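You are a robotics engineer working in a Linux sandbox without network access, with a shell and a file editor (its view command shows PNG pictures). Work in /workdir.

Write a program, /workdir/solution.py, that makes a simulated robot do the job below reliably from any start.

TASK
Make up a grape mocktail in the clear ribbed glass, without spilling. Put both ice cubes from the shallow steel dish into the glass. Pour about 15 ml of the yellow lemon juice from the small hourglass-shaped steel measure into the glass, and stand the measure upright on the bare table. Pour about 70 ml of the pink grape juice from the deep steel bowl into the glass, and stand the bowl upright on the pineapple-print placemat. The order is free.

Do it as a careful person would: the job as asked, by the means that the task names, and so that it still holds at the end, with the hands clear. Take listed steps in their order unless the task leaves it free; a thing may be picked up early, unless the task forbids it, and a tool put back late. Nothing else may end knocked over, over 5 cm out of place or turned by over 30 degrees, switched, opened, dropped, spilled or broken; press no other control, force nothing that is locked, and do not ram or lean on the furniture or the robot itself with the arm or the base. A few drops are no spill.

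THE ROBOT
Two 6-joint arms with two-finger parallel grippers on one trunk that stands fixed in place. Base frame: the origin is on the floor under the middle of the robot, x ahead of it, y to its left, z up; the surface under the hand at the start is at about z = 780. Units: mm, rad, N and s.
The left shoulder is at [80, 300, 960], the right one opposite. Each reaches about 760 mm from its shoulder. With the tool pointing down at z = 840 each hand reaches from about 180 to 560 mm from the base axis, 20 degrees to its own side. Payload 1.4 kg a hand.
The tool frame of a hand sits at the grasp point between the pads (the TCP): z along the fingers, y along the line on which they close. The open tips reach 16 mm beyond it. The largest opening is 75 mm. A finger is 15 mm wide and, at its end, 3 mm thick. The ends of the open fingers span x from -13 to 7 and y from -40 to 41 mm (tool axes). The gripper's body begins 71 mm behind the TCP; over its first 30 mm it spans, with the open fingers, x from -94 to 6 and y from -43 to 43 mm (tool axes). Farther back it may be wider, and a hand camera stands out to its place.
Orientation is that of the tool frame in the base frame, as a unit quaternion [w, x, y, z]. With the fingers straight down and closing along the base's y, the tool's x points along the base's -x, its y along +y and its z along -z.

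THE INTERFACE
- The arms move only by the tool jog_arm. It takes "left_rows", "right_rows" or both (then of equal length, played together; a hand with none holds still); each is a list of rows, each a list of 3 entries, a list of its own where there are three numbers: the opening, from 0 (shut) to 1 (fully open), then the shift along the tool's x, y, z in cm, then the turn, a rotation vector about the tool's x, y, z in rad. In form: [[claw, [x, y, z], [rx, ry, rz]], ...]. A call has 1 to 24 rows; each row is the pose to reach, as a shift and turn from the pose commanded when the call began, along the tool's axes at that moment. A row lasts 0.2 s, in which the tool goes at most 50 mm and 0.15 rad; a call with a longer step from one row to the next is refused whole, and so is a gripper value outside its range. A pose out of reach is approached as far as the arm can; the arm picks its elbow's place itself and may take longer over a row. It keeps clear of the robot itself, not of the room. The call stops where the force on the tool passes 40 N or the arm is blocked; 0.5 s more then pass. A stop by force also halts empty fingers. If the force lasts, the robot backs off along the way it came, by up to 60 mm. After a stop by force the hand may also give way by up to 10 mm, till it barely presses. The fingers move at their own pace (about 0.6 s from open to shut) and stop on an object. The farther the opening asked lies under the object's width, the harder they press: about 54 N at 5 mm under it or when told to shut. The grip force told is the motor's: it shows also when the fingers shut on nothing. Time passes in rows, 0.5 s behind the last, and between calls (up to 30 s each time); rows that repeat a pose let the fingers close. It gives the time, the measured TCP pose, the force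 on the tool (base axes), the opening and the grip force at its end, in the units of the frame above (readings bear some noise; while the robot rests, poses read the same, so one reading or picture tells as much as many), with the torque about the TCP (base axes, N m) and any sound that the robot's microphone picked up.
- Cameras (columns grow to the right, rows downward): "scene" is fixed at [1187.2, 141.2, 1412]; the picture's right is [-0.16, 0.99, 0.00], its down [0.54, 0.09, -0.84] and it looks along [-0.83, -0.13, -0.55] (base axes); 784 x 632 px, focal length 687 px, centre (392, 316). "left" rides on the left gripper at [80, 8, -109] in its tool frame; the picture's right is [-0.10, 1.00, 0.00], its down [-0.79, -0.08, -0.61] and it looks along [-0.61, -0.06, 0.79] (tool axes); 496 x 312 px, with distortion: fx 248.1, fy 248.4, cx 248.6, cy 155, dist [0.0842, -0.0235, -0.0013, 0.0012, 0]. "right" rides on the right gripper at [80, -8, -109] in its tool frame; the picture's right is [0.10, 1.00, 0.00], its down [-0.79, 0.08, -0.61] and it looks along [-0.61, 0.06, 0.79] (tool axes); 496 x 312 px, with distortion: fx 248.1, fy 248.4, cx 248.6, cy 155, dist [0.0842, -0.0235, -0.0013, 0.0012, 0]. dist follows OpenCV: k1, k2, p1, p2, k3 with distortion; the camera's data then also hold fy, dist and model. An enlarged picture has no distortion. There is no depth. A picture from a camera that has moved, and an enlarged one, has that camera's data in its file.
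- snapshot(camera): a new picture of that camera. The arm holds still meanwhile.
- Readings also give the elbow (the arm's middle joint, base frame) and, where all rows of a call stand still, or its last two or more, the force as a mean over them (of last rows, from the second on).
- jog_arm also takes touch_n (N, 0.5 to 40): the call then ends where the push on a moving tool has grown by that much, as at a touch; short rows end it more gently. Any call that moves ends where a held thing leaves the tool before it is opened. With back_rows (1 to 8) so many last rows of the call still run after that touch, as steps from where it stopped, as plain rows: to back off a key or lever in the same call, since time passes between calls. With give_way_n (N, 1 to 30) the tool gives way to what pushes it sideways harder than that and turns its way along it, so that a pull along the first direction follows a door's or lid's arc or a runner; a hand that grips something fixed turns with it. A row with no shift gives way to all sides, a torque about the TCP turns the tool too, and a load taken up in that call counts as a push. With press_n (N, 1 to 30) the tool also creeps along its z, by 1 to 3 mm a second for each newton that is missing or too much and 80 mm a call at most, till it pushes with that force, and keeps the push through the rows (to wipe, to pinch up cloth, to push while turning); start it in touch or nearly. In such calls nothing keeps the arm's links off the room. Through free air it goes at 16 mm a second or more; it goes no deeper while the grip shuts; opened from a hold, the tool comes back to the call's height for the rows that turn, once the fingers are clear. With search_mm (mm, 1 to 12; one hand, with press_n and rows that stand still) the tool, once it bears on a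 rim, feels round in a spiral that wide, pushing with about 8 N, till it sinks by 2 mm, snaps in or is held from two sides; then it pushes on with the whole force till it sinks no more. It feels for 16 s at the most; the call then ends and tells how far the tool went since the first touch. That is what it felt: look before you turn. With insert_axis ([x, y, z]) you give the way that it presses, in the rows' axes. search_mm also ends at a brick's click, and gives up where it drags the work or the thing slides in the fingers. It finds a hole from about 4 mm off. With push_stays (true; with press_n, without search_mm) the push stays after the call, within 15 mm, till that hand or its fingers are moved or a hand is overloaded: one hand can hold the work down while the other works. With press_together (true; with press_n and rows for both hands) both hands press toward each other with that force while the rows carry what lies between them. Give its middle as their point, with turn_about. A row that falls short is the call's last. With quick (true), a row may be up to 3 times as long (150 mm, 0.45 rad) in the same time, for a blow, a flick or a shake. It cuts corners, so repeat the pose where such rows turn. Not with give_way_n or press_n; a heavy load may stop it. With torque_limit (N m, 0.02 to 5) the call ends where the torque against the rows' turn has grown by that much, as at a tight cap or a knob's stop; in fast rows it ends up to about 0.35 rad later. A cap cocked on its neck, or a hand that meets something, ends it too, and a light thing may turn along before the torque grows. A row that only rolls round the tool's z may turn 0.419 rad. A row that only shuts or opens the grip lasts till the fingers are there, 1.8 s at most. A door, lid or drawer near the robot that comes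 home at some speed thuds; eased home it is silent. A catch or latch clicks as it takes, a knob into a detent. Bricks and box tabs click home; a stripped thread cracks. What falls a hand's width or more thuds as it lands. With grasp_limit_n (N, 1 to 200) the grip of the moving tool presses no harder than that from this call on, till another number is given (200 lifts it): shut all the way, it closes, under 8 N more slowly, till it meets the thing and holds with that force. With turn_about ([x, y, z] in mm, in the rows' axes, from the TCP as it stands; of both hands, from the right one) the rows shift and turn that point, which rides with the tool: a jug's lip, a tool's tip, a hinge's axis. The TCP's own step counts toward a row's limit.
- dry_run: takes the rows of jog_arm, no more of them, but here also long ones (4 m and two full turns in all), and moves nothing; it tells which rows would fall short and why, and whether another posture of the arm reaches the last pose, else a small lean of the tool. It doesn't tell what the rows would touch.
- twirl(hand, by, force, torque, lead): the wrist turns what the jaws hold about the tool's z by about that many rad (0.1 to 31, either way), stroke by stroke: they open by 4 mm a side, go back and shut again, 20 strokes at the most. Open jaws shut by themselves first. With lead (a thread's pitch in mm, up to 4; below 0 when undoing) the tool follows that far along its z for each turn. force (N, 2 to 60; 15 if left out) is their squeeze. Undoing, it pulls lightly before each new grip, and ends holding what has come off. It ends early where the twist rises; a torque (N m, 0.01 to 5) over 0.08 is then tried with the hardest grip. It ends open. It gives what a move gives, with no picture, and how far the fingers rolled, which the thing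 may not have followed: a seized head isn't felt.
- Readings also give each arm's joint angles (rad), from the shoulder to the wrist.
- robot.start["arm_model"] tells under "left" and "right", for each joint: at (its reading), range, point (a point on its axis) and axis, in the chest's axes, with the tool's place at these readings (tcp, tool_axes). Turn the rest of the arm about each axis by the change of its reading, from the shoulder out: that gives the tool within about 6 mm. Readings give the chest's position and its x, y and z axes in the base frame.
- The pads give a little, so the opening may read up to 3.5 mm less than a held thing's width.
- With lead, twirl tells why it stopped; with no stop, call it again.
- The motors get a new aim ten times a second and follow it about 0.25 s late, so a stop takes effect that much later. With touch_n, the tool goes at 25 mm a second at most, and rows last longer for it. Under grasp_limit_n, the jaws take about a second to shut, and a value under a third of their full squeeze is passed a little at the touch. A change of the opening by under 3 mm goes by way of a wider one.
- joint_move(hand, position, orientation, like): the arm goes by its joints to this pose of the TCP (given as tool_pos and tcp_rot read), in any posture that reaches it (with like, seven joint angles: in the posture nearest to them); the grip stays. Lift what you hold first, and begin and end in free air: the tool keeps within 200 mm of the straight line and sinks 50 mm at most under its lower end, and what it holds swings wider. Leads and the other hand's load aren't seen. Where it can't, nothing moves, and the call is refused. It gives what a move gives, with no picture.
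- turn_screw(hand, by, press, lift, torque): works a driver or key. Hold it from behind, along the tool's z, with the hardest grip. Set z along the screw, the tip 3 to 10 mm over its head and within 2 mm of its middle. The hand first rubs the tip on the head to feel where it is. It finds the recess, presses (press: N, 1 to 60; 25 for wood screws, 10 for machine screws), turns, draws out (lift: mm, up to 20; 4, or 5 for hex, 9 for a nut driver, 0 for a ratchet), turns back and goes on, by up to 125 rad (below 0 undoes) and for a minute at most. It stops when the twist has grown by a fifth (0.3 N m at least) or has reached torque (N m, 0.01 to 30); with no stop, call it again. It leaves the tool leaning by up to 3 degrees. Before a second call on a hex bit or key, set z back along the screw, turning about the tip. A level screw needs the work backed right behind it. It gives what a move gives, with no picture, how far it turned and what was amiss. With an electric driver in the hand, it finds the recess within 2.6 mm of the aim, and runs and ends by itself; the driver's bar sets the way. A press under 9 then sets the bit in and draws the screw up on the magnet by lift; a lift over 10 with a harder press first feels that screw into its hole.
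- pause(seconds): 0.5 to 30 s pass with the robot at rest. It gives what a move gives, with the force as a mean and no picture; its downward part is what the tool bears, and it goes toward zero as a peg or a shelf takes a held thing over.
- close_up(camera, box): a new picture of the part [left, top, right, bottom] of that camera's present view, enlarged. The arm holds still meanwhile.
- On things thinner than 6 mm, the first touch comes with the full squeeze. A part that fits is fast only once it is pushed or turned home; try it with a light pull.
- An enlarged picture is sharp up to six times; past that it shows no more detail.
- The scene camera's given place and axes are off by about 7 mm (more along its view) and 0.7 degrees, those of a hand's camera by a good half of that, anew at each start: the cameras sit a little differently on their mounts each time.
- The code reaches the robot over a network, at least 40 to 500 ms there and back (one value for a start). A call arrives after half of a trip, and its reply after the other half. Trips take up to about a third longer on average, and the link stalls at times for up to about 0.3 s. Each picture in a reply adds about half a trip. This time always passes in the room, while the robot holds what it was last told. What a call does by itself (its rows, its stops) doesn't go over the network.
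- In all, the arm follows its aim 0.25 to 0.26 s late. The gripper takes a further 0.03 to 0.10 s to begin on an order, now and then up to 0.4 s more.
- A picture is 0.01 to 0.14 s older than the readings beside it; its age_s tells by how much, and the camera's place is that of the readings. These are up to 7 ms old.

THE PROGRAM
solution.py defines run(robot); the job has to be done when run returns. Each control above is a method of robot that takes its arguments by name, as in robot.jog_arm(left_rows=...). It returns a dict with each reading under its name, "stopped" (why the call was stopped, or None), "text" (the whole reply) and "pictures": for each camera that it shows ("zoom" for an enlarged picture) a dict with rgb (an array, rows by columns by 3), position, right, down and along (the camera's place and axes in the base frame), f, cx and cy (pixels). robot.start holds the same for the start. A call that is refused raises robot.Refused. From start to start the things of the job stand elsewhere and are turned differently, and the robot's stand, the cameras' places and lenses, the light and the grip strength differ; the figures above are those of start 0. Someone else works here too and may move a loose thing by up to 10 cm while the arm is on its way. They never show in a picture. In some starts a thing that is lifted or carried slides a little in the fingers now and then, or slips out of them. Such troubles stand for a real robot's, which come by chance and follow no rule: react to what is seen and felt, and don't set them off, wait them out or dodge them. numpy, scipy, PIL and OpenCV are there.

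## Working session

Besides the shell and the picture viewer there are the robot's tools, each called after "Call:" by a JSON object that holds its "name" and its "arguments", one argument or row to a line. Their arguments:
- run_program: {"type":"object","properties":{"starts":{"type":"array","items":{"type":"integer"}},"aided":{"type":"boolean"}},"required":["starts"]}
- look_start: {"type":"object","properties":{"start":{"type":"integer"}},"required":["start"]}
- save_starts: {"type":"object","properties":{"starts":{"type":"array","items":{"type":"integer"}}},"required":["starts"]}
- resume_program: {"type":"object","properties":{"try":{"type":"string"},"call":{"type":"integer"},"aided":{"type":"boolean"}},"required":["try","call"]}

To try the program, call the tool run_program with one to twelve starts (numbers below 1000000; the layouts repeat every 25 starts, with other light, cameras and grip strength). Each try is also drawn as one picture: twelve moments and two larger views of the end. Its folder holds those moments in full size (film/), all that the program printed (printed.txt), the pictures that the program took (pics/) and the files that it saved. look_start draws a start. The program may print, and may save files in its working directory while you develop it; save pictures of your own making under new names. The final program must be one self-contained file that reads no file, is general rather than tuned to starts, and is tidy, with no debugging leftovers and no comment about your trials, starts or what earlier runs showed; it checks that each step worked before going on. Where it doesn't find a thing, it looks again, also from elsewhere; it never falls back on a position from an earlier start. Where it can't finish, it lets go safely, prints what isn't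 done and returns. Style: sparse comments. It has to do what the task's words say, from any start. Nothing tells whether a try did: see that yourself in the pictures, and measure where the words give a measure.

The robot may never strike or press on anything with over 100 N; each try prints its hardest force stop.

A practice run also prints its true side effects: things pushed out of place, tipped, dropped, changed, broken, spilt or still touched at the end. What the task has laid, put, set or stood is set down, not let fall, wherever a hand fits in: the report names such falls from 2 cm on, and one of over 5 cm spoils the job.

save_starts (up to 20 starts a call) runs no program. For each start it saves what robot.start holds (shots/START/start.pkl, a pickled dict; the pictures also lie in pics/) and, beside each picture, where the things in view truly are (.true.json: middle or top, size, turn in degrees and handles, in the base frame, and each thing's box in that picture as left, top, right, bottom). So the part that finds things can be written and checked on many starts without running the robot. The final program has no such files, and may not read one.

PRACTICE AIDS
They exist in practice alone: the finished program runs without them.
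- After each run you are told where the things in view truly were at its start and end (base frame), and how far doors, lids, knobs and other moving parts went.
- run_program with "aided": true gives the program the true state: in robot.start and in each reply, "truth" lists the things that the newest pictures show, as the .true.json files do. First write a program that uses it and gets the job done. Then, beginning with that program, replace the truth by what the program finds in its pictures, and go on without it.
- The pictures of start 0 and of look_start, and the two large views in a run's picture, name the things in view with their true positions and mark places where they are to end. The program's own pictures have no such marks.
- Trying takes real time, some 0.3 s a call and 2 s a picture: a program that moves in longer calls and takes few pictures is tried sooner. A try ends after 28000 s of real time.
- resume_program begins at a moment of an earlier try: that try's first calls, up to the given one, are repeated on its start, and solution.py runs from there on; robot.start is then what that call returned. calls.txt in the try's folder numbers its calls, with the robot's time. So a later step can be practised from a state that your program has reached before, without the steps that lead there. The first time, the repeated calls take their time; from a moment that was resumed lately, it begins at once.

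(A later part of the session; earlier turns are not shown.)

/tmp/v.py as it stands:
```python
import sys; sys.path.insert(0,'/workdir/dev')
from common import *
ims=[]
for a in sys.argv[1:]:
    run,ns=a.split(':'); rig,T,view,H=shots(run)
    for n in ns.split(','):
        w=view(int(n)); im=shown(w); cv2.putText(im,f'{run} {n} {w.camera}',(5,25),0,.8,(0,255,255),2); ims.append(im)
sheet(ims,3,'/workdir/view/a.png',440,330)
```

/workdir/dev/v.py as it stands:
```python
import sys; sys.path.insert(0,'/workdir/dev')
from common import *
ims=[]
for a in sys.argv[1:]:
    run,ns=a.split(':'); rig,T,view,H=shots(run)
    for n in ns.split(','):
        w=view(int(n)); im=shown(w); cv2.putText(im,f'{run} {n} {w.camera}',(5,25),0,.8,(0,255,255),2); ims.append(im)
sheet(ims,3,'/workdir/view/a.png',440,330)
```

Call:
{"name": "run_program", "arguments": {
  "starts": [0,1,2,3,4,5,6,7],
  "aided": true
}}

```text
start 0: the program ran to its end; ended at 405 s after 275 calls; force stops 0; side effects: none; picture: runs/018_start0/film.png
truly, at the start (base frame, mm): ice cube middle [339.0, 197.0, 792.0], turned -104.0 degrees; ribbed glass middle [426.0, -60.0, 838.0], turned -100.0 degrees; ice cube middle [408.0, 145.0, 792.0], turned -3.0 degrees; spirit measure middle [368.0, -212.0, 824.0], turned -96.0 degrees; dark wooden table top [670.0, 0.0, 780.0], turned -90.0 degrees; steel bowl middle [728.0, -50.0, 812.0], turned 82.0 degrees; pineapple print placemat middle [648.0, 0.0, 781.0], its own corners [[468.0, 260.0, 781.0], [468.0, -260.0, 781.0], [828.0, -260.0, 781.0], [828.0, 260.0, 781.0]], 100% lying open; ice dish middle [370.0, 170.0, 798.0], turned -90.0 degrees; black grape middle [524.0, 340.0, 791.0], turned -83.0 degrees; black grape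 middle [515.0, 364.0, 790.0], turned -174.0 degrees; black grape middle [510.0, 391.0, 791.0], turned 67.0 degrees; black grape middle [556.0, 336.0, 791.0], turned 39.0 degrees; black grape middle [557.0, 369.0, 791.0], turned 119.0 degrees; grape dish middle [560.0, 375.0, 798.0], turned -90.0 degrees; black grape middle [586.0, 353.0, 790.0], turned -62.0 degrees; black grape middle [594.0, 331.0, 791.0], turned -145.0 degrees
truly, at the end (base frame, mm): ribbed glass middle [426.0, -60.0, 838.0], turned -100.0 degrees; spirit measure middle [368.0, -212.0, 824.0], turned -98.0 degrees; dark wooden table top [670.0, 0.0, 780.0], turned -90.0 degrees; steel bowl middle [727.0, -49.0, 812.0], turned 78.0 degrees; pineapple print placemat middle [648.0, 0.0, 781.0], its own corners [[468.0, 260.0, 781.0], [468.0, -260.0, 781.0], [828.0, -260.0, 781.0], [828.0, 260.0, 781.0]], 100% lying open; lemon half middle [525.0, -545.0, 813.0], turned -90.0 degrees; black grape middle [510.0, 391.0, 791.0], turned 67.0 degrees; black grape middle [515.0, 364.0, 790.0], turned -174.0 degrees; black grape middle [524.0, 340.0, 791.0], turned -83.0 degrees; lemon half middle [560.0, -615.0, 811.0], turned 10.0 degrees; grape dish middle [560.0, 375.0, 798.0], turned -90.0 degrees; black grape middle [557.0, 369.0, 791.0], turned 119.0 degrees; black grape middle [556.0, 336.0, 791.0], turned 39.0 degrees; lemon half middle [615.0, -550.0, 814.0], turned -40.0 degrees; mint sprig middle [514.0, -706.0, 799.0], turned -105.0 degrees; wooden board middle [580.0, -630.0, 788.0], turned -90.0 degrees
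truly, parts that move: blender speed dial turns from 0 (shut) to 120 (open) degrees: 0 at the start, 0 to 0 on the way, 0 at the end; kitchen scale tare button slides from 0 (shut) to 2 (open) mm: -0 at the start, -0 to -0 on the way, -0 at the end
79 !! take_cube the fingers did not get hold of the ice cube

start 1: the program ran to its end; ended at 417 s after 258 calls; force stops 0; side effects: none; picture: runs/018_start1/film.png
truly, at the start (base frame, mm): ice cube middle [389.0, 147.0, 792.0], turned -104.0 degrees; ribbed glass middle [425.0, -120.0, 838.0], turned -104.0 degrees; ice cube middle [458.0, 95.0, 792.0], turned -3.0 degrees; spirit measure middle [407.0, -205.0, 824.0], turned 161.0 degrees; dark wooden table top [720.0, -50.0, 780.0], turned -90.0 degrees; steel bowl middle [780.0, -54.0, 812.0], turned -134.0 degrees; pineapple print placemat middle [698.0, -50.0, 781.0], its own corners [[518.0, 210.0, 781.0], [518.0, -310.0, 781.0], [878.0, -310.0, 781.0], [878.0, 210.0, 781.0]], 100% lying open; black grape middle [560.0, 341.0, 791.0], turned 67.0 degrees; black grape middle [565.0, 314.0, 790.0], turned -174.0 degrees; black grape middle [574.0, 290.0, 791.0], turned -83.0 degrees; ice dish middle [420.0, 120.0, 798.0], turned -90.0 degrees; black grape middle [578.0, 357.0, 790.0], turned 144.0 degrees; black grape middle [606.0, 286.0, 791.0], turned 39.0 degrees; black grape middle [607.0, 319.0, 791.0], turned 119.0 degrees; black grape middle [605.0, 345.0, 790.0], turned -19.0 degrees; grape dish middle [610.0, 325.0, 798.0], turned -90.0 degrees
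truly, at the end (base frame, mm): ribbed glass middle [425.0, -120.0, 838.0], turned -104.0 degrees; ice cube middle [417.0, -124.0, 836.0], turned 116.0 degrees; spirit measure middle [409.0, -207.0, 824.0], turned 158.0 degrees; dark wooden table top [720.0, -50.0, 780.0], turned -90.0 degrees; steel bowl middle [763.0, -68.0, 812.0], turned -144.0 degrees; pineapple print placemat middle [698.0, -50.0, 781.0], its own corners [[518.0, 210.0, 781.0], [518.0, -310.0, 781.0], [878.0, -310.0, 781.0], [878.0, 210.0, 781.0]], 100% lying open; lemon half middle [575.0, -595.0, 813.0], turned -90.0 degrees; black grape middle [560.0, 341.0, 791.0], turned 67.0 degrees; black grape middle [578.0, 357.0, 790.0], turned 144.0 degrees; black grape middle [565.0, 314.0, 790.0], turned -174.0 degrees; black grape middle [574.0, 290.0, 791.0], turned -83.0 degrees; grape dish middle [610.0, 325.0, 798.0], turned -90.0 degrees; black grape middle [607.0, 319.0, 791.0], turned 119.0 degrees; lemon half middle [610.0, -665.0, 811.0], turned 10.0 degrees; black grape middle [606.0, 286.0, 791.0], turned 39.0 degrees; lemon half middle [665.0, -600.0, 814.0], turned -40.0 degrees
truly, parts that move: kitchen scale tare button slides from 0 (shut) to 2 (open) mm: -0 at the start, -0 to -0 on the way, -0 at the end; blender speed dial turns from 0 (shut) to 120 (open) degrees: 0 at the start, 0 to 0 on the way, 0 at the end

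start 2: the program ran to its end; ended at 385 s after 238 calls; force stops 0; side effects: none; picture: runs/018_start2/film.png
truly, at the start (base frame, mm): ice cube middle [389.0, 147.0, 792.0], turned -104.0 degrees; ribbed glass middle [395.0, -97.0, 838.0], turned 144.0 degrees; ice cube middle [458.0, 95.0, 792.0], turned -3.0 degrees; spirit measure middle [375.0, -303.0, 824.0], turned 62.0 degrees; dark wooden table top [720.0, -50.0, 780.0], turned -90.0 degrees; steel bowl middle [736.0, -25.0, 812.0], turned -121.0 degrees; pineapple print placemat middle [698.0, -50.0, 781.0], its own corners [[518.0, 210.0, 781.0], [518.0, -310.0, 781.0], [878.0, -310.0, 781.0], [878.0, 210.0, 781.0]], 100% lying open; black grape middle [560.0, 341.0, 791.0], turned 67.0 degrees; black grape middle [565.0, 314.0, 790.0], turned -174.0 degrees; black grape middle [574.0, 290.0, 791.0], turned -83.0 degrees; ice dish middle [420.0, 120.0, 798.0], turned -90.0 degrees; black grape middle [578.0, 357.0, 790.0], turned 144.0 degrees; black grape middle [606.0, 286.0, 791.0], turned 39.0 degrees; black grape middle [607.0, 319.0, 791.0], turned 119.0 degrees; black grape middle [605.0, 345.0, 790.0], turned -19.0 degrees; grape dish middle [610.0, 325.0, 798.0], turned -90.0 degrees
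truly, at the end (base frame, mm): ribbed glass middle [395.0, -97.0, 838.0], turned 144.0 degrees; spirit measure middle [376.0, -301.0, 824.0], turned 61.0 degrees; dark wooden table top [720.0, -50.0, 780.0], turned -90.0 degrees; steel bowl middle [734.0, -21.0, 812.0], turned -127.0 degrees; pineapple print placemat middle [698.0, -50.0, 781.0], its own corners [[518.0, 210.0, 781.0], [518.0, -310.0, 781.0], [878.0, -310.0, 781.0], [878.0, 210.0, 781.0]], 100% lying open; lemon half middle [575.0, -595.0, 813.0], turned -90.0 degrees; black grape middle [560.0, 341.0, 791.0], turned 67.0 degrees; sugar spoon middle [608.0, 438.0, 784.0], turned 2.0 degrees; black grape middle [578.0, 357.0, 790.0], turned 144.0 degrees; black grape middle [565.0, 314.0, 790.0], turned -174.0 degrees; black grape middle [600.0, 372.0, 790.0], turned 12.0 degrees; black grape middle [605.0, 345.0, 790.0], turned -19.0 degrees; black grape middle [574.0, 290.0, 791.0], turned -83.0 degrees; grape dish middle [610.0, 325.0, 798.0], turned -90.0 degrees; lemon half middle [610.0, -665.0, 811.0], turned 10.0 degrees; black grape middle [607.0, 319.0, 791.0], turned 119.0 degrees
truly, parts that move: kitchen scale tare button slides from 0 (shut) to 2 (open) mm: -0 at the start, -0 to -0 on the way, -0 at the end; blender speed dial turns from 0 (shut) to 120 (open) degrees: 0 at the start, 0 to 0 on the way, 0 at the end

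start 3: the program ran to its end; ended at 432 s after 265 calls; force stops 0; side effects: none; picture: runs/018_start3/film.png
truly, at the start (base frame, mm): ice cube middle [339.0, 97.0, 792.0], turned -104.0 degrees; ribbed glass middle [398.0, -130.0, 838.0], turned -140.0 degrees; ice cube middle [408.0, 45.0, 792.0], turned -3.0 degrees; spirit measure middle [305.0, -247.0, 824.0], turned -161.0 degrees; dark wooden table top [670.0, -100.0, 780.0], turned -90.0 degrees; steel bowl middle [741.0, -158.0, 812.0], turned 151.0 degrees; pineapple print placemat middle [648.0, -100.0, 781.0], its own corners [[468.0, 160.0, 781.0], [468.0, -360.0, 781.0], [828.0, -360.0, 781.0], [828.0, 160.0, 781.0]], 100% lying open; black grape middle [510.0, 291.0, 791.0], turned 67.0 degrees; black grape middle [515.0, 264.0, 790.0], turned -174.0 degrees; black grape middle [528.0, 307.0, 790.0], turned 144.0 degrees; black grape middle [524.0, 240.0, 791.0], turned -83.0 degrees; black grape middle [550.0, 322.0, 790.0], turned 12.0 degrees; black grape middle [555.0, 295.0, 790.0], turned -19.0 degrees; black grape middle [557.0, 269.0, 791.0], turned 119.0 degrees; grape dish middle [560.0, 275.0, 798.0], turned -90.0 degrees; black grape middle [556.0, 236.0, 791.0], turned 39.0 degrees
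truly, at the end (base frame, mm): ribbed glass middle [398.0, -130.0, 838.0], turned -140.0 degrees; ice cube middle [401.0, -138.0, 835.0], turned 22.0 degrees; spirit measure middle [304.0, -250.0, 824.0], turned -171.0 degrees; dark wooden table top [670.0, -100.0, 780.0], turned -90.0 degrees; steel bowl middle [729.0, -156.0, 812.0], turned 146.0 degrees; pineapple print placemat middle [648.0, -100.0, 781.0], its own corners [[468.0, 160.0, 781.0], [468.0, -360.0, 781.0], [828.0, -360.0, 781.0], [828.0, 160.0, 781.0]], 100% lying open; kitchen scale tare button middle [494.0, 465.0, 799.0], slid to -0.0 (shut 0.0, open 2.0); sugar spoon middle [558.0, 388.0, 784.0], turned 2.0 degrees; lemon half middle [525.0, -645.0, 813.0], turned -90.0 degrees; kitchen scale middle [580.0, 520.0, 789.0], turned -90.0 degrees; black grape middle [510.0, 291.0, 791.0], turned 67.0 degrees; black grape middle [528.0, 307.0, 790.0], turned 144.0 degrees; black grape middle [550.0, 322.0, 790.0], turned 12.0 degrees; black grape middle [515.0, 264.0, 790.0], turned -174.0 degrees; black grape middle [555.0, 295.0, 790.0], turned -19.0 degrees; black grape middle [582.0, 317.0, 791.0], turned -5.0 degrees
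truly, parts that move: kitchen scale tare button slides from 0 (shut) to 2 (open) mm: -0 at the start, -0 to -0 on the way, -0 at the end

start 4: the program ran to its end; ended at 379 s after 242 calls; force stops 0; side effects: none; picture: runs/018_start4/film.png
truly, at the start (base frame, mm): ice cube middle [389.0, 247.0, 792.0], turned -104.0 degrees; ribbed glass middle [428.0, 83.0, 838.0], turned -66.0 degrees; ice cube middle [458.0, 195.0, 792.0], turned -3.0 degrees; spirit measure middle [303.0, -164.0, 824.0], turned -66.0 degrees; dark wooden table top [720.0, 50.0, 780.0], turned -90.0 degrees; steel bowl middle [635.0, 159.0, 812.0], turned -39.0 degrees; pineapple print placemat middle [698.0, 50.0, 781.0], its own corners [[518.0, 310.0, 781.0], [518.0, -210.0, 781.0], [878.0, -210.0, 781.0], [878.0, 310.0, 781.0]], 100% lying open; ice dish middle [420.0, 220.0, 798.0], turned -90.0 degrees; black grape middle [574.0, 390.0, 791.0], turned -83.0 degrees; black grape middle [565.0, 414.0, 790.0], turned -174.0 degrees; black grape middle [560.0, 441.0, 791.0], turned 67.0 degrees; black grape middle [606.0, 386.0, 791.0], turned 39.0 degrees; black grape middle [578.0, 457.0, 790.0], turned 144.0 degrees; black grape middle [607.0, 419.0, 791.0], turned 119.0 degrees; grape dish middle [610.0, 425.0, 798.0], turned -90.0 degrees; black grape middle [605.0, 445.0, 790.0], turned -19.0 degrees
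truly, at the end (base frame, mm): ribbed glass middle [428.0, 83.0, 838.0], turned -66.0 degrees; spirit measure middle [347.0, -136.0, 824.0], turned -66.0 degrees; dark wooden table top [720.0, 50.0, 780.0], turned -90.0 degrees; steel bowl middle [635.0, 158.0, 812.0], turned -35.0 degrees; pineapple print placemat middle [698.0, 50.0, 781.0], its own corners [[518.0, 310.0, 781.0], [518.0, -210.0, 781.0], [878.0, -210.0, 781.0], [878.0, 310.0, 781.0]], 100% lying open; lemon half middle [575.0, -495.0, 813.0], turned -90.0 degrees; black grape middle [560.0, 441.0, 791.0], turned 67.0 degrees; kitchen scale tare button middle [544.0, 615.0, 799.0], slid to -0.0 (shut 0.0, open 2.0); black grape middle [565.0, 414.0, 790.0], turned -174.0 degrees; black grape middle [578.0, 457.0, 790.0], turned 144.0 degrees; black grape middle [574.0, 390.0, 791.0], turned -83.0 degrees; black grape middle [600.0, 472.0, 790.0], turned 12.0 degrees; sugar spoon middle [608.0, 538.0, 784.0], turned 2.0 degrees; lemon half middle [610.0, -565.0, 811.0], turned 10.0 degrees; black grape middle [605.0, 445.0, 790.0], turned -19.0 degrees; mint sprig middle [564.0, -656.0, 799.0], turned -105.0 degrees
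truly, parts that move: kitchen scale tare button slides from 0 (shut) to 2 (open) mm: -0 at the start, -0 to -0 on the way, -0 at the end

start 5: the program ran to its end; ended at 418 s after 252 calls; force stops 0; side effects: none; picture: runs/018_start5/film.png
truly, at the start (base frame, mm): ice cube middle [389.0, 347.0, 792.0], turned -104.0 degrees; ribbed glass middle [358.0, 170.0, 838.0], turned -152.0 degrees; ice cube middle [458.0, 295.0, 792.0], turned -3.0 degrees; spirit measure middle [308.0, -100.0, 824.0], turned 17.0 degrees; dark wooden table top [720.0, 150.0, 780.0], turned -90.0 degrees; steel bowl middle [736.0, 15.0, 812.0], turned -77.0 degrees; pineapple print placemat middle [698.0, 150.0, 781.0], its own corners [[518.0, 410.0, 781.0], [518.0, -110.0, 781.0], [878.0, -110.0, 781.0], [878.0, 410.0, 781.0]], 100% lying open; ice dish middle [420.0, 320.0, 798.0], turned -90.0 degrees; lemon half middle [575.0, -395.0, 813.0], turned -90.0 degrees; black grape middle [574.0, 490.0, 791.0], turned -83.0 degrees; lemon half middle [610.0, -465.0, 811.0], turned 10.0 degrees; black grape middle [565.0, 514.0, 790.0], turned -174.0 degrees; lemon half middle [665.0, -400.0, 814.0], turned -40.0 degrees; black grape middle [606.0, 486.0, 791.0], turned 39.0 degrees; black grape middle [560.0, 541.0, 791.0], turned 67.0 degrees; wooden board middle [630.0, -480.0, 788.0], turned -90.0 degrees
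truly, at the end (base frame, mm): ice cube middle [363.0, 172.0, 819.0], turned -104.0 degrees; ribbed glass middle [358.0, 170.0, 838.0], turned -152.0 degrees; ice cube middle [350.0, 167.0, 837.0], turned -160.0 degrees; spirit measure middle [337.0, -101.0, 824.0], turned 24.0 degrees; dark wooden table top [720.0, 150.0, 780.0], turned -90.0 degrees; steel bowl middle [707.0, 34.0, 812.0], turned -70.0 degrees; pineapple print placemat middle [698.0, 150.0, 781.0], its own corners [[518.0, 410.0, 781.0], [518.0, -110.0, 781.0], [878.0, -110.0, 781.0], [878.0, 410.0, 781.0]], 100% lying open; ice dish middle [420.0, 320.0, 798.0], turned -90.0 degrees; mint sprig middle [564.0, -556.0, 799.0], turned -105.0 degrees; lemon half middle [575.0, -395.0, 813.0], turned -90.0 degrees; black grape middle [560.0, 541.0, 791.0], turned 67.0 degrees; black grape middle [565.0, 514.0, 790.0], turned -174.0 degrees; black grape middle [574.0, 490.0, 791.0], turned -83.0 degrees; lemon half middle [610.0, -465.0, 811.0], turned 10.0 degrees; black grape middle [578.0, 557.0, 790.0], turned 144.0 degrees; black grape middle [606.0, 486.0, 791.0], turned 39.0 degrees
104 !! take_cube the fingers did not get hold of the ice cube

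start 6: the program ran to its end; ended at 480 s after 262 calls; force stops 0; side effects: none; picture: runs/018_start6/film.png
truly, at the start (base frame, mm): ice cube middle [339.0, 397.0, 792.0], turned -104.0 degrees; ribbed glass middle [315.0, 188.0, 838.0], turned -45.0 degrees; ice cube middle [408.0, 345.0, 792.0], turned -3.0 degrees; spirit measure middle [239.0, -37.0, 824.0], turned 71.0 degrees; dark wooden table top [670.0, 200.0, 780.0], turned -90.0 degrees; steel bowl middle [684.0, 158.0, 812.0], turned 129.0 degrees; pineapple print placemat middle [648.0, 200.0, 781.0], its own corners [[468.0, 460.0, 781.0], [468.0, -60.0, 781.0], [828.0, -60.0, 781.0], [828.0, 460.0, 781.0]], 100% lying open; ice dish middle [370.0, 370.0, 798.0], turned -90.0 degrees; lemon half middle [525.0, -345.0, 813.0], turned -90.0 degrees; wooden board middle [580.0, -430.0, 788.0], turned -90.0 degrees; mint sprig middle [514.0, -506.0, 799.0], turned -105.0 degrees; black grape middle [524.0, 540.0, 791.0], turned -83.0 degrees; mint sprig middle [580.0, -511.0, 799.0], turned -80.0 degrees; black grape middle [556.0, 536.0, 791.0], turned 39.0 degrees; black grape middle [515.0, 564.0, 790.0], turned -174.0 degrees; black grape middle [594.0, 531.0, 791.0], turned -145.0 degrees
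truly, at the end (base frame, mm): ribbed glass middle [315.0, 188.0, 838.0], turned -45.0 degrees; ice cube middle [324.0, 188.0, 838.0], turned -85.0 degrees; spirit measure middle [298.0, -37.0, 824.0], turned 75.0 degrees; dark wooden table top [670.0, 200.0, 780.0], turned -90.0 degrees; steel bowl middle [684.0, 157.0, 812.0], turned 120.0 degrees; pineapple print placemat middle [648.0, 200.0, 781.0], its own corners [[468.0, 460.0, 781.0], [468.0, -60.0, 781.0], [828.0, -60.0, 781.0], [828.0, 460.0, 781.0]], 100% lying open; ice dish middle [370.0, 370.0, 798.0], turned -90.0 degrees; mint sprig middle [514.0, -506.0, 799.0], turned -105.0 degrees; black grape middle [524.0, 540.0, 791.0], turned -83.0 degrees; black grape middle [515.0, 564.0, 790.0], turned -174.0 degrees; black grape middle [510.0, 591.0, 791.0], turned 67.0 degrees; lemon half middle [525.0, -345.0, 813.0], turned -90.0 degrees; lemon half middle [560.0, -415.0, 811.0], turned 10.0 degrees; black grape middle [556.0, 536.0, 791.0], turned 39.0 degrees; black grape middle [528.0, 607.0, 790.0], turned 144.0 degrees; mint sprig middle [580.0, -511.0, 799.0], turned -80.0 degrees
truly, parts that move: blender speed dial turns from 0 (shut) to 120 (open) degrees: 0 at the start, 0 to 0 on the way, 0 at the end
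107 !! take_cube an ice cube has been moved

start 7: the program ran to its end; ended at 438 s after 311 calls; force stops 0; side effects: none; picture: runs/018_start7/film.png
truly, at the start (base frame, mm): ice cube middle [389.0, 147.0, 792.0], turned -104.0 degrees; ribbed glass middle [409.0, -108.0, 838.0], turned -79.0 degrees; ice cube middle [458.0, 95.0, 792.0], turned -3.0 degrees; spirit measure middle [485.0, -209.0, 824.0], turned 116.0 degrees; dark wooden table top [720.0, -50.0, 780.0], turned -90.0 degrees; steel bowl middle [654.0, -70.0, 812.0], turned 156.0 degrees; pineapple print placemat middle [698.0, -50.0, 781.0], its own corners [[518.0, 210.0, 781.0], [518.0, -310.0, 781.0], [878.0, -310.0, 781.0], [878.0, 210.0, 781.0]], 100% lying open; black grape middle [560.0, 341.0, 791.0], turned 67.0 degrees; black grape middle [565.0, 314.0, 790.0], turned -174.0 degrees; black grape middle [574.0, 290.0, 791.0], turned -83.0 degrees; ice dish middle [420.0, 120.0, 798.0], turned -90.0 degrees; black grape middle [578.0, 357.0, 790.0], turned 144.0 degrees; black grape middle [606.0, 286.0, 791.0], turned 39.0 degrees; black grape middle [607.0, 319.0, 791.0], turned 119.0 degrees; black grape middle [605.0, 345.0, 790.0], turned -19.0 degrees; grape dish middle [610.0, 325.0, 798.0], turned -90.0 degrees
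truly, at the end (base frame, mm): ice cube middle [407.0, -101.0, 818.0], turned 110.0 degrees; ribbed glass middle [409.0, -108.0, 838.0], turned -79.0 degrees; ice cube middle [410.0, -117.0, 837.0], turned -70.0 degrees; spirit measure middle [461.0, -212.0, 824.0], turned 132.0 degrees; steel bowl middle [654.0, -69.0, 812.0], turned 161.0 degrees; pineapple print placemat middle [698.0, -50.0, 781.0], its own corners [[518.0, 210.0, 781.0], [518.0, -310.0, 781.0], [878.0, -310.0, 781.0], [878.0, 210.0, 781.0]], 100% lying open; kitchen scale tare button middle [544.0, 515.0, 799.0], slid to -0.0 (shut 0.0, open 2.0); lemon half middle [575.0, -595.0, 813.0], turned -90.0 degrees; black grape middle [560.0, 341.0, 791.0], turned 67.0 degrees; sugar spoon middle [608.0, 438.0, 784.0], turned 2.0 degrees; black grape middle [578.0, 357.0, 790.0], turned 144.0 degrees; black grape middle [565.0, 314.0, 790.0], turned -174.0 degrees; black grape middle [600.0, 372.0, 790.0], turned 12.0 degrees; black grape middle [605.0, 345.0, 790.0], turned -19.0 degrees; kitchen scale middle [630.0, 570.0, 789.0], turned -90.0 degrees; black grape middle [574.0, 290.0, 791.0], turned -83.0 degrees
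truly, parts that move: kitchen scale tare button slides from 0 (shut) to 2 (open) mm: -0 at the start, -0 to -0 on the way, -0 at the end
109 !! take_cube an ice cube has been moved
186 !! regard the measure is not to be seen in the hand
201 !! regard the measure is not to be seen in the hand
```

```bash
cd /workdir; cat > dev/lg.sh <<'EOF'
#!/bin/bash
# lg.sh run from to
awk -v a=$2 -v b=$3 '$1>=a && $1<=b' /workdir/runs/$1/log.txt | grep -v "  fit [gimb]" | grep -v " locate " | sed 's/\.0\([],]\)/\1/g; s/  */ /g' | cut -c1-${4:-190}
EOF
chmod +x dev/lg.sh; dev/lg.sh 018_start0 60 100; echo; dev/lg.sh 018_start5 88 125; echo; dev/lg.sh 018_start7 160 250; tail -qn1 runs/018_*/log.txt
```

```text
 63 133 elsewhere left True
 64 133 cubes left 64 [('1.07', [339, 196]), ('0.97', [407, 144]), ('0.33', [415, 194])] [([339, 197, 792], 0), ([408, 145, 792], 0)]
 64 133 == take_cube 
 69 138 above 0 16 left [-0.3 0.1 1.9 1. 0. -0.1]
 72 141 cubes scene 71 [('0.74', [339, 195])] [([339, 197, 792], 0), ([408, 145, 792], 0)]
 72 141 cubes left 72 [('0.79', [337, 196])] [([339, 197, 792], 0), ([408, 145, 792], 0)]
 77 150 grip 0 -> 0.0 miss [ 0.2 -1. -0.6]
 78 151 grip 38 -> 38.1 miss [ 0.2 -1. -0.6]
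 79 153 !! take_cube Trouble the fingers did not get hold of the ice cube ['take_cube']
 80 155 == add_ice 
 83 160 elsewhere left True
 84 160 cubes left 84 [('0.82', [363, 144]), ('0.78', [407, 142]), ('0.29', [411, 168])] [([365, 146, 792], 0), ([408, 145, 792], 0)]
 84 160 == take_cube 
 89 165 above 0 16 left [-0.5 0.2 1.8 0.9 -0. -0.2]
 92 168 cubes scene 91 [('0.68', [365, 145])] [([365, 146, 792], 0), ([408, 145, 792], 0)]
 92 168 cubes left 92 [('0.70', [364, 145])] [([365, 146, 792], 0), ([408, 145, 792], 0)]
 95 174 grip 0 -> 23.6 miss [-2.1 -1. -2.1]
 96 176 == drop_cube 

 91 171 elsewhere left True
 92 171 cubes left 92 [('0.85', [449, 296]), ('0.31', [406, 268]), ('0.29', [441, 270])] [([355, 169, 802], 0), ([458, 295, 792], 0)]
 92 171 == take_cube 
 95 177 above 0 16 left [0.1 0.1 2. 0.4 0.3 0.2]
 98 180 cubes scene 97 [('0.39', [450, 298])] [([355, 169, 802], 0), ([458, 295, 792], 0)]
 98 180 cubes left 98 [('0.68', [449, 297])] [([355, 169, 802], 0), ([458, 295, 792], 0)]
 102 189 grip 0 -> 0.0 miss [-1.3 -1.1 -1.5]
 103 190 grip 38 -> 38.0 miss [-1.3 -1.1 -1.5]
 104 193 !! take_cube Trouble the fingers did not get hold of the ice cube ['take_cube']
 105 195 == add_ice 
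 108 200 elsewhere left True
 109 200 cubes left 109 [('0.66', [426, 350]), ('0.31', [435, 326]), ('0.30', [386, 275])] [([355, 169, 802], 0), ([436, 347, 792], 0)]
 109 200 == take_cube 
 113 205 above 0 16 left [0.1 0.3 1.6 0.9 0.1 0.2]
 116 208 cubes scene 115 [('0.59', [427, 349])] [([355, 169, 802], 0), ([436, 347, 792], 0)]
 116 208 cubes left 116 [('0.70', [427, 349])] [([355, 169, 802], 0), ([436, 347, 792], 0)]
 121 216 grip 0 -> 23.6 miss [ 0.9 1.1 -0.5]
 122 219 == drop_cube 

 161 263 above 0 16 right [-0.1 0.7 1.4 1.2 -0.7 1.5]
 173 275 grip 0 -> 23.2 miss [-1.9 -0.8 -0.6]
 174 276 == pour measure
 181 281 above 0 16 right [ 0. 0.7 1.2 1.5 -0.7 1.2]
 183 281 fit_held [('scene', 182), ('right', 183)] 4 True
 183 281 HELD [ 442.4 -159.9 963.3] tilt 1.4 true [([440, -165, 963], 0)] change [-0.6 -0.2 1.3] [-0.6 1. -0. ] opening 23.2
 186 287 fit_held [('right', 186)] 4 False
 186 287 fit_held [('right', 186)] 12 False
 186 287 elsewhere left False
 186 287 !! regard Trouble the measure is not to be seen in the hand ['regard', 'grip_on']
 189 292 grip 0 -> 23.1 miss [-1.7 -0.2 -1.3]
 190 294 == add_juice measure
 190 294 == pour measure
 196 296 above 0 16 right [ 0. 0.7 1.2 1.5 -0.6 1.2]
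 198 296 fit_held [('scene', 197), ('right', 198)] 4 True
 198 296 HELD [ 441.2 -159.4 963. ] tilt 0.3 true [([440, -165, 963], 1)] change [ 0.7 -0.1 0. ] [ 0.1 -0.1 0. ] opening 23.1
 201 302 fit_held [('right', 201)] 4 False
 201 302 fit_held [('right', 201)] 12 False
 201 302 elsewhere left False
 201 302 !! regard Trouble the measure is not to be seen in the hand ['regard', 'grip_on']
 204 307 grip 0 -> 23.1 miss [0.2 0.9 0.1]
 205 309 == add_juice measure
 205 309 == pour measure
 211 311 above 0 16 right [ 0. 0.7 1.2 1.5 -0.6 1.2]
 213 311 fit_held [('scene', 212), ('right', 213)] 4 True
 213 311 HELD [ 442.4 -160. 963.7] tilt 0.2 true [([441, -166, 963], 1)] change [ 0. -0.2 -0. ] [ 0.1 -0. 0. ] opening 23.1
 216 317 fit_held [('right', 216)] 4 False
 216 317 fit_held [('right', 216)] 12 True
 216 317 HELD [ 427.8 -151.1 883.3] tilt 19.5 true [([434, -153, 904], 19)] change [ -3. 2.1 -20.8] [-16.8 1.9 0. ] opening 23.1
 223 325 fit_held [('scene', 222), ('right', 223)] 4 True
 223 325 HELD [ 423.6 -130.5 918.5] tilt 48.8 true [([430, -137, 927], 66)] change [ 5.6 -5.7 20.6] [ 4.4 9.9 -0. ] opening 22.9
 229 333 fit_held [('right', 229)] 4 True
 229 333 HELD [ 436.2 -149.3 909.8] tilt 60.1 true [([442, -154, 917], 73)] change [-0.4 -1. -0.9] [-0.1 -3.4 0. ] opening 22.9
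 231 338 == stand measure
 236 343 above 0 16 right [-0.1 0.6 1.3 1.2 -0.6 1.2]
 239 346 fit_held [('scene', 238), ('right', 239)] 4 True
 239 346 HELD [ 464.1 -203.5 849.8] tilt 12.9 true [([463, -211, 851], 16)] change [-2.5 -1.6 -1.4] [10.9 -6.6 -0. ] opening 22.8
 244 354 grip 64 -> 64.1 miss [ 0.5 -0.7 -0.3]
 247 358 == add_juice bowl
 249 358 == take bowl
 250 362 plan right grip [ 55.8 0. -20.3] axis [-4.6 -4.2 -7.8]
 275   405 end 1024
 258   416 end 1047
 238   384 end 926
 265   431 end 1066
 242   378 end 899
 252   417 end 1044
 262   478 end 1048
 311   437 end 1091
```

```bash
cd /workdir && for s in 0 1 2 3 4 5 6; do echo "-- $s"; dev/lg.sh 018_start$s 0 999 | grep -E "HELD|plan|grip (64|30)"; done
```

```text
-- 0
 162 252 plan right grip [ 1.2 0. -49.1] axis [-6.4 0. -7.7]
 185 272 HELD [ 453.5 -115.7 965.3] tilt 0.2 true [([455, -114, 964], 0)] change [-0.3 0.2 0.8] [ 0.1 -0.7 0. ] opening 22.8
 189 278 HELD [ 448.9 -102.9 902.2] tilt 17.5 true [([451, -102, 901], 18)] change [ 0.8 -0. -0.9] [-0.1 0.5 0. ] opening 22.8
 200 288 HELD [ 449.1 -101.7 909.7] tilt 57.7 true [([451, -102, 909], 57)] change [ 0.6 -0.5 -1.3] [ 1. -0.2 -0. ] opening 22.8
 208 302 HELD [ 363.7 -210.2 849.1] tilt 1.7 true [([365, -209, 848], 2)] change [-1.7 0.4 2.3] [-1.4 -0.2 0. ] opening 22.8
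 213 309 grip 64 -> 64.4 miss [ 0.5 -1.2 3.6]
 219 318 plan right grip [ 55.3 0. -19.9] axis [-3.8 -7.1 -6. ]
 243 350 HELD [375. 21.5 948.8] tilt 1.8 true [([377, 22, 947], 2)] change [-2.4 0.3 -3.1] [ 1.3 -1.3 -0. ] opening 5.8
 247 357 HELD [381.2 16.6 928.7] tilt 30.1 true [([380, 18, 927], 31)] change [-0.3 -1.6 0. ] [-0.1 0.4 0. ] opening 5.8
 254 368 HELD [383.9 7.5 955.5] tilt 58.1 true [([386, 8, 954], 57)] change [ 3.4 1.1 -2.5] [-0.1 -1.8 0. ] opening 5.4
 264 390 HELD [731.3 -52.7 845.7] tilt 2.2 true [([733, -49, 845], 2)] change [-3.2 0.4 0.5] [ 0.2 1.4 -0. ] opening 5.4
 269 396 grip 30 -> 29.6 miss [0.1 2.1 1.8]
-- 1
 143 250 plan right grip [ 1.2 0. -49.1] axis [-6.4 0. -7.7]
 165 270 HELD [ 455.9 -177.6 941.1] tilt 9.9 true [([456, -176, 941], 10)] change [-6.2 0.8 -2.4] [-0.9 -9.7 -0. ] opening 23.2
 169 277 HELD [ 447.8 -166.4 903.6] tilt 17.8 true [([448, -165, 903], 18)] change [-0.3 -0. 0.2] [-0.1 0.1 0. ] opening 23.2
 180 288 HELD [ 450.8 -167.2 908. ] tilt 57.2 true [([451, -165, 908], 57)] change [ 0.8 0.3 -0.5] [0.5 0. 0. ] opening 23.0
 190 302 HELD [ 405.8 -207.5 848.7] tilt 0.7 true [([405, -205, 848], 0)] change [-1.4 -0.7 0.4] [-0.6 0. -0. ] opening 23.0
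 195 309 grip 64 -> 64.0 miss [ 0.9 -1. -0. ]
 201 318 plan right grip [ 58. 0. -13.3] axis [-2.7 -8.9 -3.6]
 224 353 HELD [453.3 -29.2 948.2] tilt 5.5 true [([455, -26, 949], 5)] change [-0.4 0.4 -1.4] [-5.7 -1.5 0. ] opening 5.6
 228 360 HELD [447. -39.3 925.4] tilt 30.4 true [([448, -37, 926], 30)] change [ 0.8 -1.2 -0.7] [-0.5 0.2 0. ] opening 5.6
 236 377 HELD [446. -47.9 954. ] tilt 57.3 true [([446, -47, 953], 57)] change [ 1.8 -1.5 -1.3] [ 1.1 -0.6 0. ] opening 5.6
 244 398 HELD [766.2 -71.6 846.2] tilt 1.5 true [([767, -72, 846], 2)] change [-3. 0.8 1.3] [-0.2 0.8 -0. ] opening 5.6
 252 407 grip 30 -> 30.4 miss [-0.4 0.2 -0.3]
-- 2
 127 217 plan right grip [ 1.2 0. -49.1] axis [-6.4 0. -7.7]
 148 240 HELD [ 420.7 -151.7 963.4] tilt 0.5 true [([426, -152, 963], 1)] change [-0.8 0.3 -0.3] [ 0.5 -0.2 0. ] opening 22.7
 152 247 HELD [ 413.3 -140.6 904.4] tilt 18.4 true [([418, -141, 904], 18)] change [-0.3 -0.3 -0.4] [-0.6 -0.5 0. ] opening 22.7
 160 256 HELD [ 416.2 -141.3 909.6] tilt 57.3 true [([422, -142, 909], 57)] change [ 1.7 0.7 -0.6] [ 0.3 -0. 0. ] opening 22.5
 168 270 HELD [ 369.2 -302.3 848.2] tilt 0.2 true [([374, -302, 848], 0)] change [-1.4 -1.2 1.3] [ 0.2 -0. 0. ] opening 22.5
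 173 278 grip 64 -> 63.8 miss [-2.4 2.7 -0.7]
 179 287 plan right grip [ 55.3 0. -19.9] axis [-3.8 -7.1 -6. ]
 201 315 HELD [364.2 -5.8 949.5] tilt 0.0 true [([370, -6, 949], 0)] change [-1.4 -0.1 -0.7] [-0.1 -0.2 0. ] opening 6.0
 205 323 HELD [365.5 -11.5 928.2] tilt 30.6 true [([371, -11, 928], 31)] change [ 1.1 -0.5 0.8] [-0.3 0.1 -0. ] opening 6.0
 215 343 HELD [370.7 -22.5 951.8] tilt 56.9 true [([378, -21, 954], 57)] change [-0.8 2.6 -1.4] [ 0.1 -0.2 -0. ] opening 5.9
 224 364 HELD [730. -22.8 844.5] tilt 1.0 true [([736, -21, 845], 1)] change [-1.3 0.7 1.8] [-0.3 0.2 -0. ] opening 5.7
 232 374 grip 30 -> 29.8 miss [-0.9 2.6 2.1]
-- 3
 146 266 plan right grip [ 1.2 0. -49.1] axis [-6.4 0. -7.7]
 172 294 HELD [363.4 -76.3 962.8] tilt 1.4 true [([365, -75, 962], 2)] change [-1.6 -0.4 0.6] [-0. -1.2 -0. ] opening 22.4
 176 302 HELD [370.8 -87.1 905.5] tilt 18.4 true [([372, -86, 905], 19)] change [ 0.2 -0. 0.6] [ 0.5 -0.3 -0. ] opening 22.4
 185 311 HELD [371.1 -83.7 908.3] tilt 57.5 true [([373, -82, 908], 58)] change [ 1.1 -0.7 0. ] [-0.1 -0.3 0. ] opening 22.3
 195 327 HELD [ 303.2 -249.7 848.2] tilt 0.6 true [([304, -249, 848], 0)] change [-1.2 0.2 -0.5] [ 0.2 -0.1 0. ] opening 22.3
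 202 336 grip 64 -> 64.2 miss [-1.6 -2.3 0.6]
 209 349 plan right grip [ 55.6 0. -20.1] axis [-4.2 -5.7 -7. ]
 233 377 HELD [374.2 -38.4 953.3] tilt 1.5 true [([375, -38, 954], 1)] change [ 0.4 -1.4 2.5] [0.4 1.6 0. ] opening 5.8
 237 385 HELD [373.2 -47.3 927. ] tilt 30.6 true [([375, -46, 928], 30)] change [ 0.2 -0.2 0.3] [-0.2 -0.1 0. ] opening 5.8
 247 399 HELD [380.8 -56.6 953.3] tilt 56.4 true [([382, -56, 954], 56)] change [ 0.2 -1. -0.5] [0.1 0.1 0. ] opening 5.7
 255 415 HELD [ 722.9 -158.7 841.1] tilt 0.2 true [([725, -156, 843], 0)] change [ 1. 2.8 -1.8] [ 0.1 -0.3 -0. ] opening 5.6
 259 422 grip 30 -> 29.6 miss [ 0.5 1.7 -1.2]
-- 4
 136 231 plan left grip [ 1.2 0. -49.1] axis [-6.4 0. -7.7]
 159 257 HELD [470.7 130.7 963.1] tilt 0.8 true [([471, 129, 963], 1)] change [ 0.8 -0.1 0.3] [-0.1 0.1 0. ] opening 23.2
 163 265 HELD [463.7 121.1 904. ] tilt 18.0 true [([464, 120, 904], 18)] change [-0. 0.1 0.1] [-0. -0.1 -0. ] opening 23.1
 171 274 HELD [463.4 121.4 908.3] tilt 56.9 true [([464, 120, 909], 57)] change [ 0. 0.2 -0.4] [-0.1 0.1 0. ] opening 23.0
 179 289 HELD [ 346.9 -132.8 852.6] tilt 0.3 true [([347, -134, 852], 0)] change [0.3 0. 1. ] [ 0.1 -0.2 -0. ] opening 23.0
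 183 296 grip 64 -> 64.3 miss [ 0.8 -0.9 1. ]
 189 306 plan left grip [ 55.8 0. -20.3] axis [-4.6 -4.2 -7.8]
 212 331 HELD [496.7 152.5 947.7] tilt 2.5 true [([498, 150, 949], 3)] change [ 0.8 -2.6 -2.9] [ 2.1 0.7 -0. ] opening 5.7
 216 338 HELD [488.3 145.3 927.6] tilt 30.6 true [([489, 143, 928], 30)] change [ 0.4 -0.4 0.5] [-0.1 -0.1 -0. ] opening 5.7
 222 349 HELD [483.6 135.3 952.1] tilt 56.4 true [([484, 133, 954], 56)] change [-1.8 0.2 -0.5] [-0. 0.3 -0. ] opening 5.6
 231 363 HELD [634.7 161.5 841.6] tilt 0.4 true [([635, 159, 842], 0)] change [ 1.8 -0.8 0. ] [ 0.1 0. -0. ] opening 5.6
 236 370 grip 30 -> 29.6 miss [ 0.5 -1.7 0.2]
-- 5
 142 247 plan left grip [ 1.2 0. -49.1] axis [-6.4 0. -7.7]
 165 277 HELD [345.7 234.9 963.3] tilt 1.9 true [([354, 232, 963], 2)] change [-1.2 -0.3 -0. ] [ 0.7 -1.1 -0. ] opening 22.4
 169 284 HELD [348.7 222. 905.6] tilt 18.5 true [([357, 219, 905], 18)] change [-0.1 0.2 0.4] [-0.5 -0.3 0. ] opening 22.4
 177 293 HELD [350. 223.7 906.9] tilt 56.9 true [([358, 222, 906], 57)] change [ 0.6 -0.2 -1.1] [0.7 0.3 0. ] opening 22.4
 185 309 HELD [ 327.8 -100.8 850.1] tilt 0.5 true [([335, -104, 849], 0)] change [0.1 0.4 0.4] [-0.5 0.3 0. ] opening 22.2
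 191 317 grip 64 -> 64.0 miss [ 0.3 -0.1 0.9]
 197 327 plan left grip [ 55.3 0. -19.9] axis [-3.8 7.1 -6. ]
 218 354 HELD [296.7 91.5 952.4] tilt 1.3 true [([305, 88, 953], 1)] change [ 2.2 -3.4 2.3] [-0.2 1.4 0. ] opening 6.0
 222 363 HELD [304.3 99.2 926.7] tilt 30.4 true [([314, 95, 927], 30)] change [ 0.3 -1.3 -0.4] [-0.2 -0.2 -0. ] opening 6.0
 230 379 HELD [315.2 105.1 951.6] tilt 56.7 true [([324, 102, 952], 57)] change [0.8 2. 1. ] [ 0.3 -0.2 -0. ] opening 5.6
 238 398 HELD [697.4 31.6 842.5] tilt 1.6 true [([707, 27, 842], 1)] change [ 0.9 -0.6 -0.7] [0.4 0.3 0. ] opening 5.6
 246 408 grip 30 -> 29.6 miss [1.2 3.3 1.3]
-- 6
 146 279 plan left grip [ 1.2 0. -49.1] axis [-6.4 0. -7.7]
 167 306 HELD [331.7 241.1 965.9] tilt 0.8 true [([345, 243, 965], 1)] change [ 0.4 -0.7 1.3] [ 0.6 0. -0. ] opening 23.3
 171 315 HELD [325. 228.4 905.9] tilt 18.0 true [([339, 230, 905], 18)] change [ 0.1 -0.3 0.4] [-0.4 -0.1 -0. ] opening 23.3
 180 326 HELD [327.1 230.7 909.8] tilt 57.1 true [([341, 233, 909], 57)] change [ 0.4 -0.8 -0. ] [0.1 0.2 0. ] opening 23.3
 192 359 HELD [283.5 -38.2 849.2] tilt 0.2 true [([298, -36, 848], 0)] change [-0.2 1.1 0.2] [ 0.2 0. -0. ] opening 23.1
 196 367 grip 64 -> 63.8 miss [-0.9 -0.9 1.2]
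 203 379 plan left grip [ 55.8 0. -20.3] axis [-4.6 4.2 -7.8]
 229 414 HELD [258.9 98.9 946.6] tilt 3.3 true [([273, 100, 946], 3)] change [-3.2 6.9 -5.2] [ 2.7 -2. 0. ] opening 5.5
 233 424 HELD [258. 110. 929.6] tilt 30.7 true [([272, 110, 930], 30)] change [ 0.8 -0. 0.2] [ 0.1 -0.3 0. ] opening 5.5
 243 440 HELD [268.1 118.3 948.9] tilt 58.3 true [([282, 119, 950], 58)] change [-1.2 0.8 -2.7] [ 3.9 -1. -0. ] opening 4.8
 251 460 HELD [673.5 153.1 839.8] tilt 3.9 true [([686, 154, 840], 4)] change [-1. 2.2 -3.7] [ 3.3 -1.1 -0. ] opening 4.8
 256 469 grip 30 -> 29.8 miss [ 0.8 -0.6 -1. ]
```

```bash
cd /workdir && python dev/v.py 018_start7:212,216,222,223,229,238
```

```text
(no output)
```

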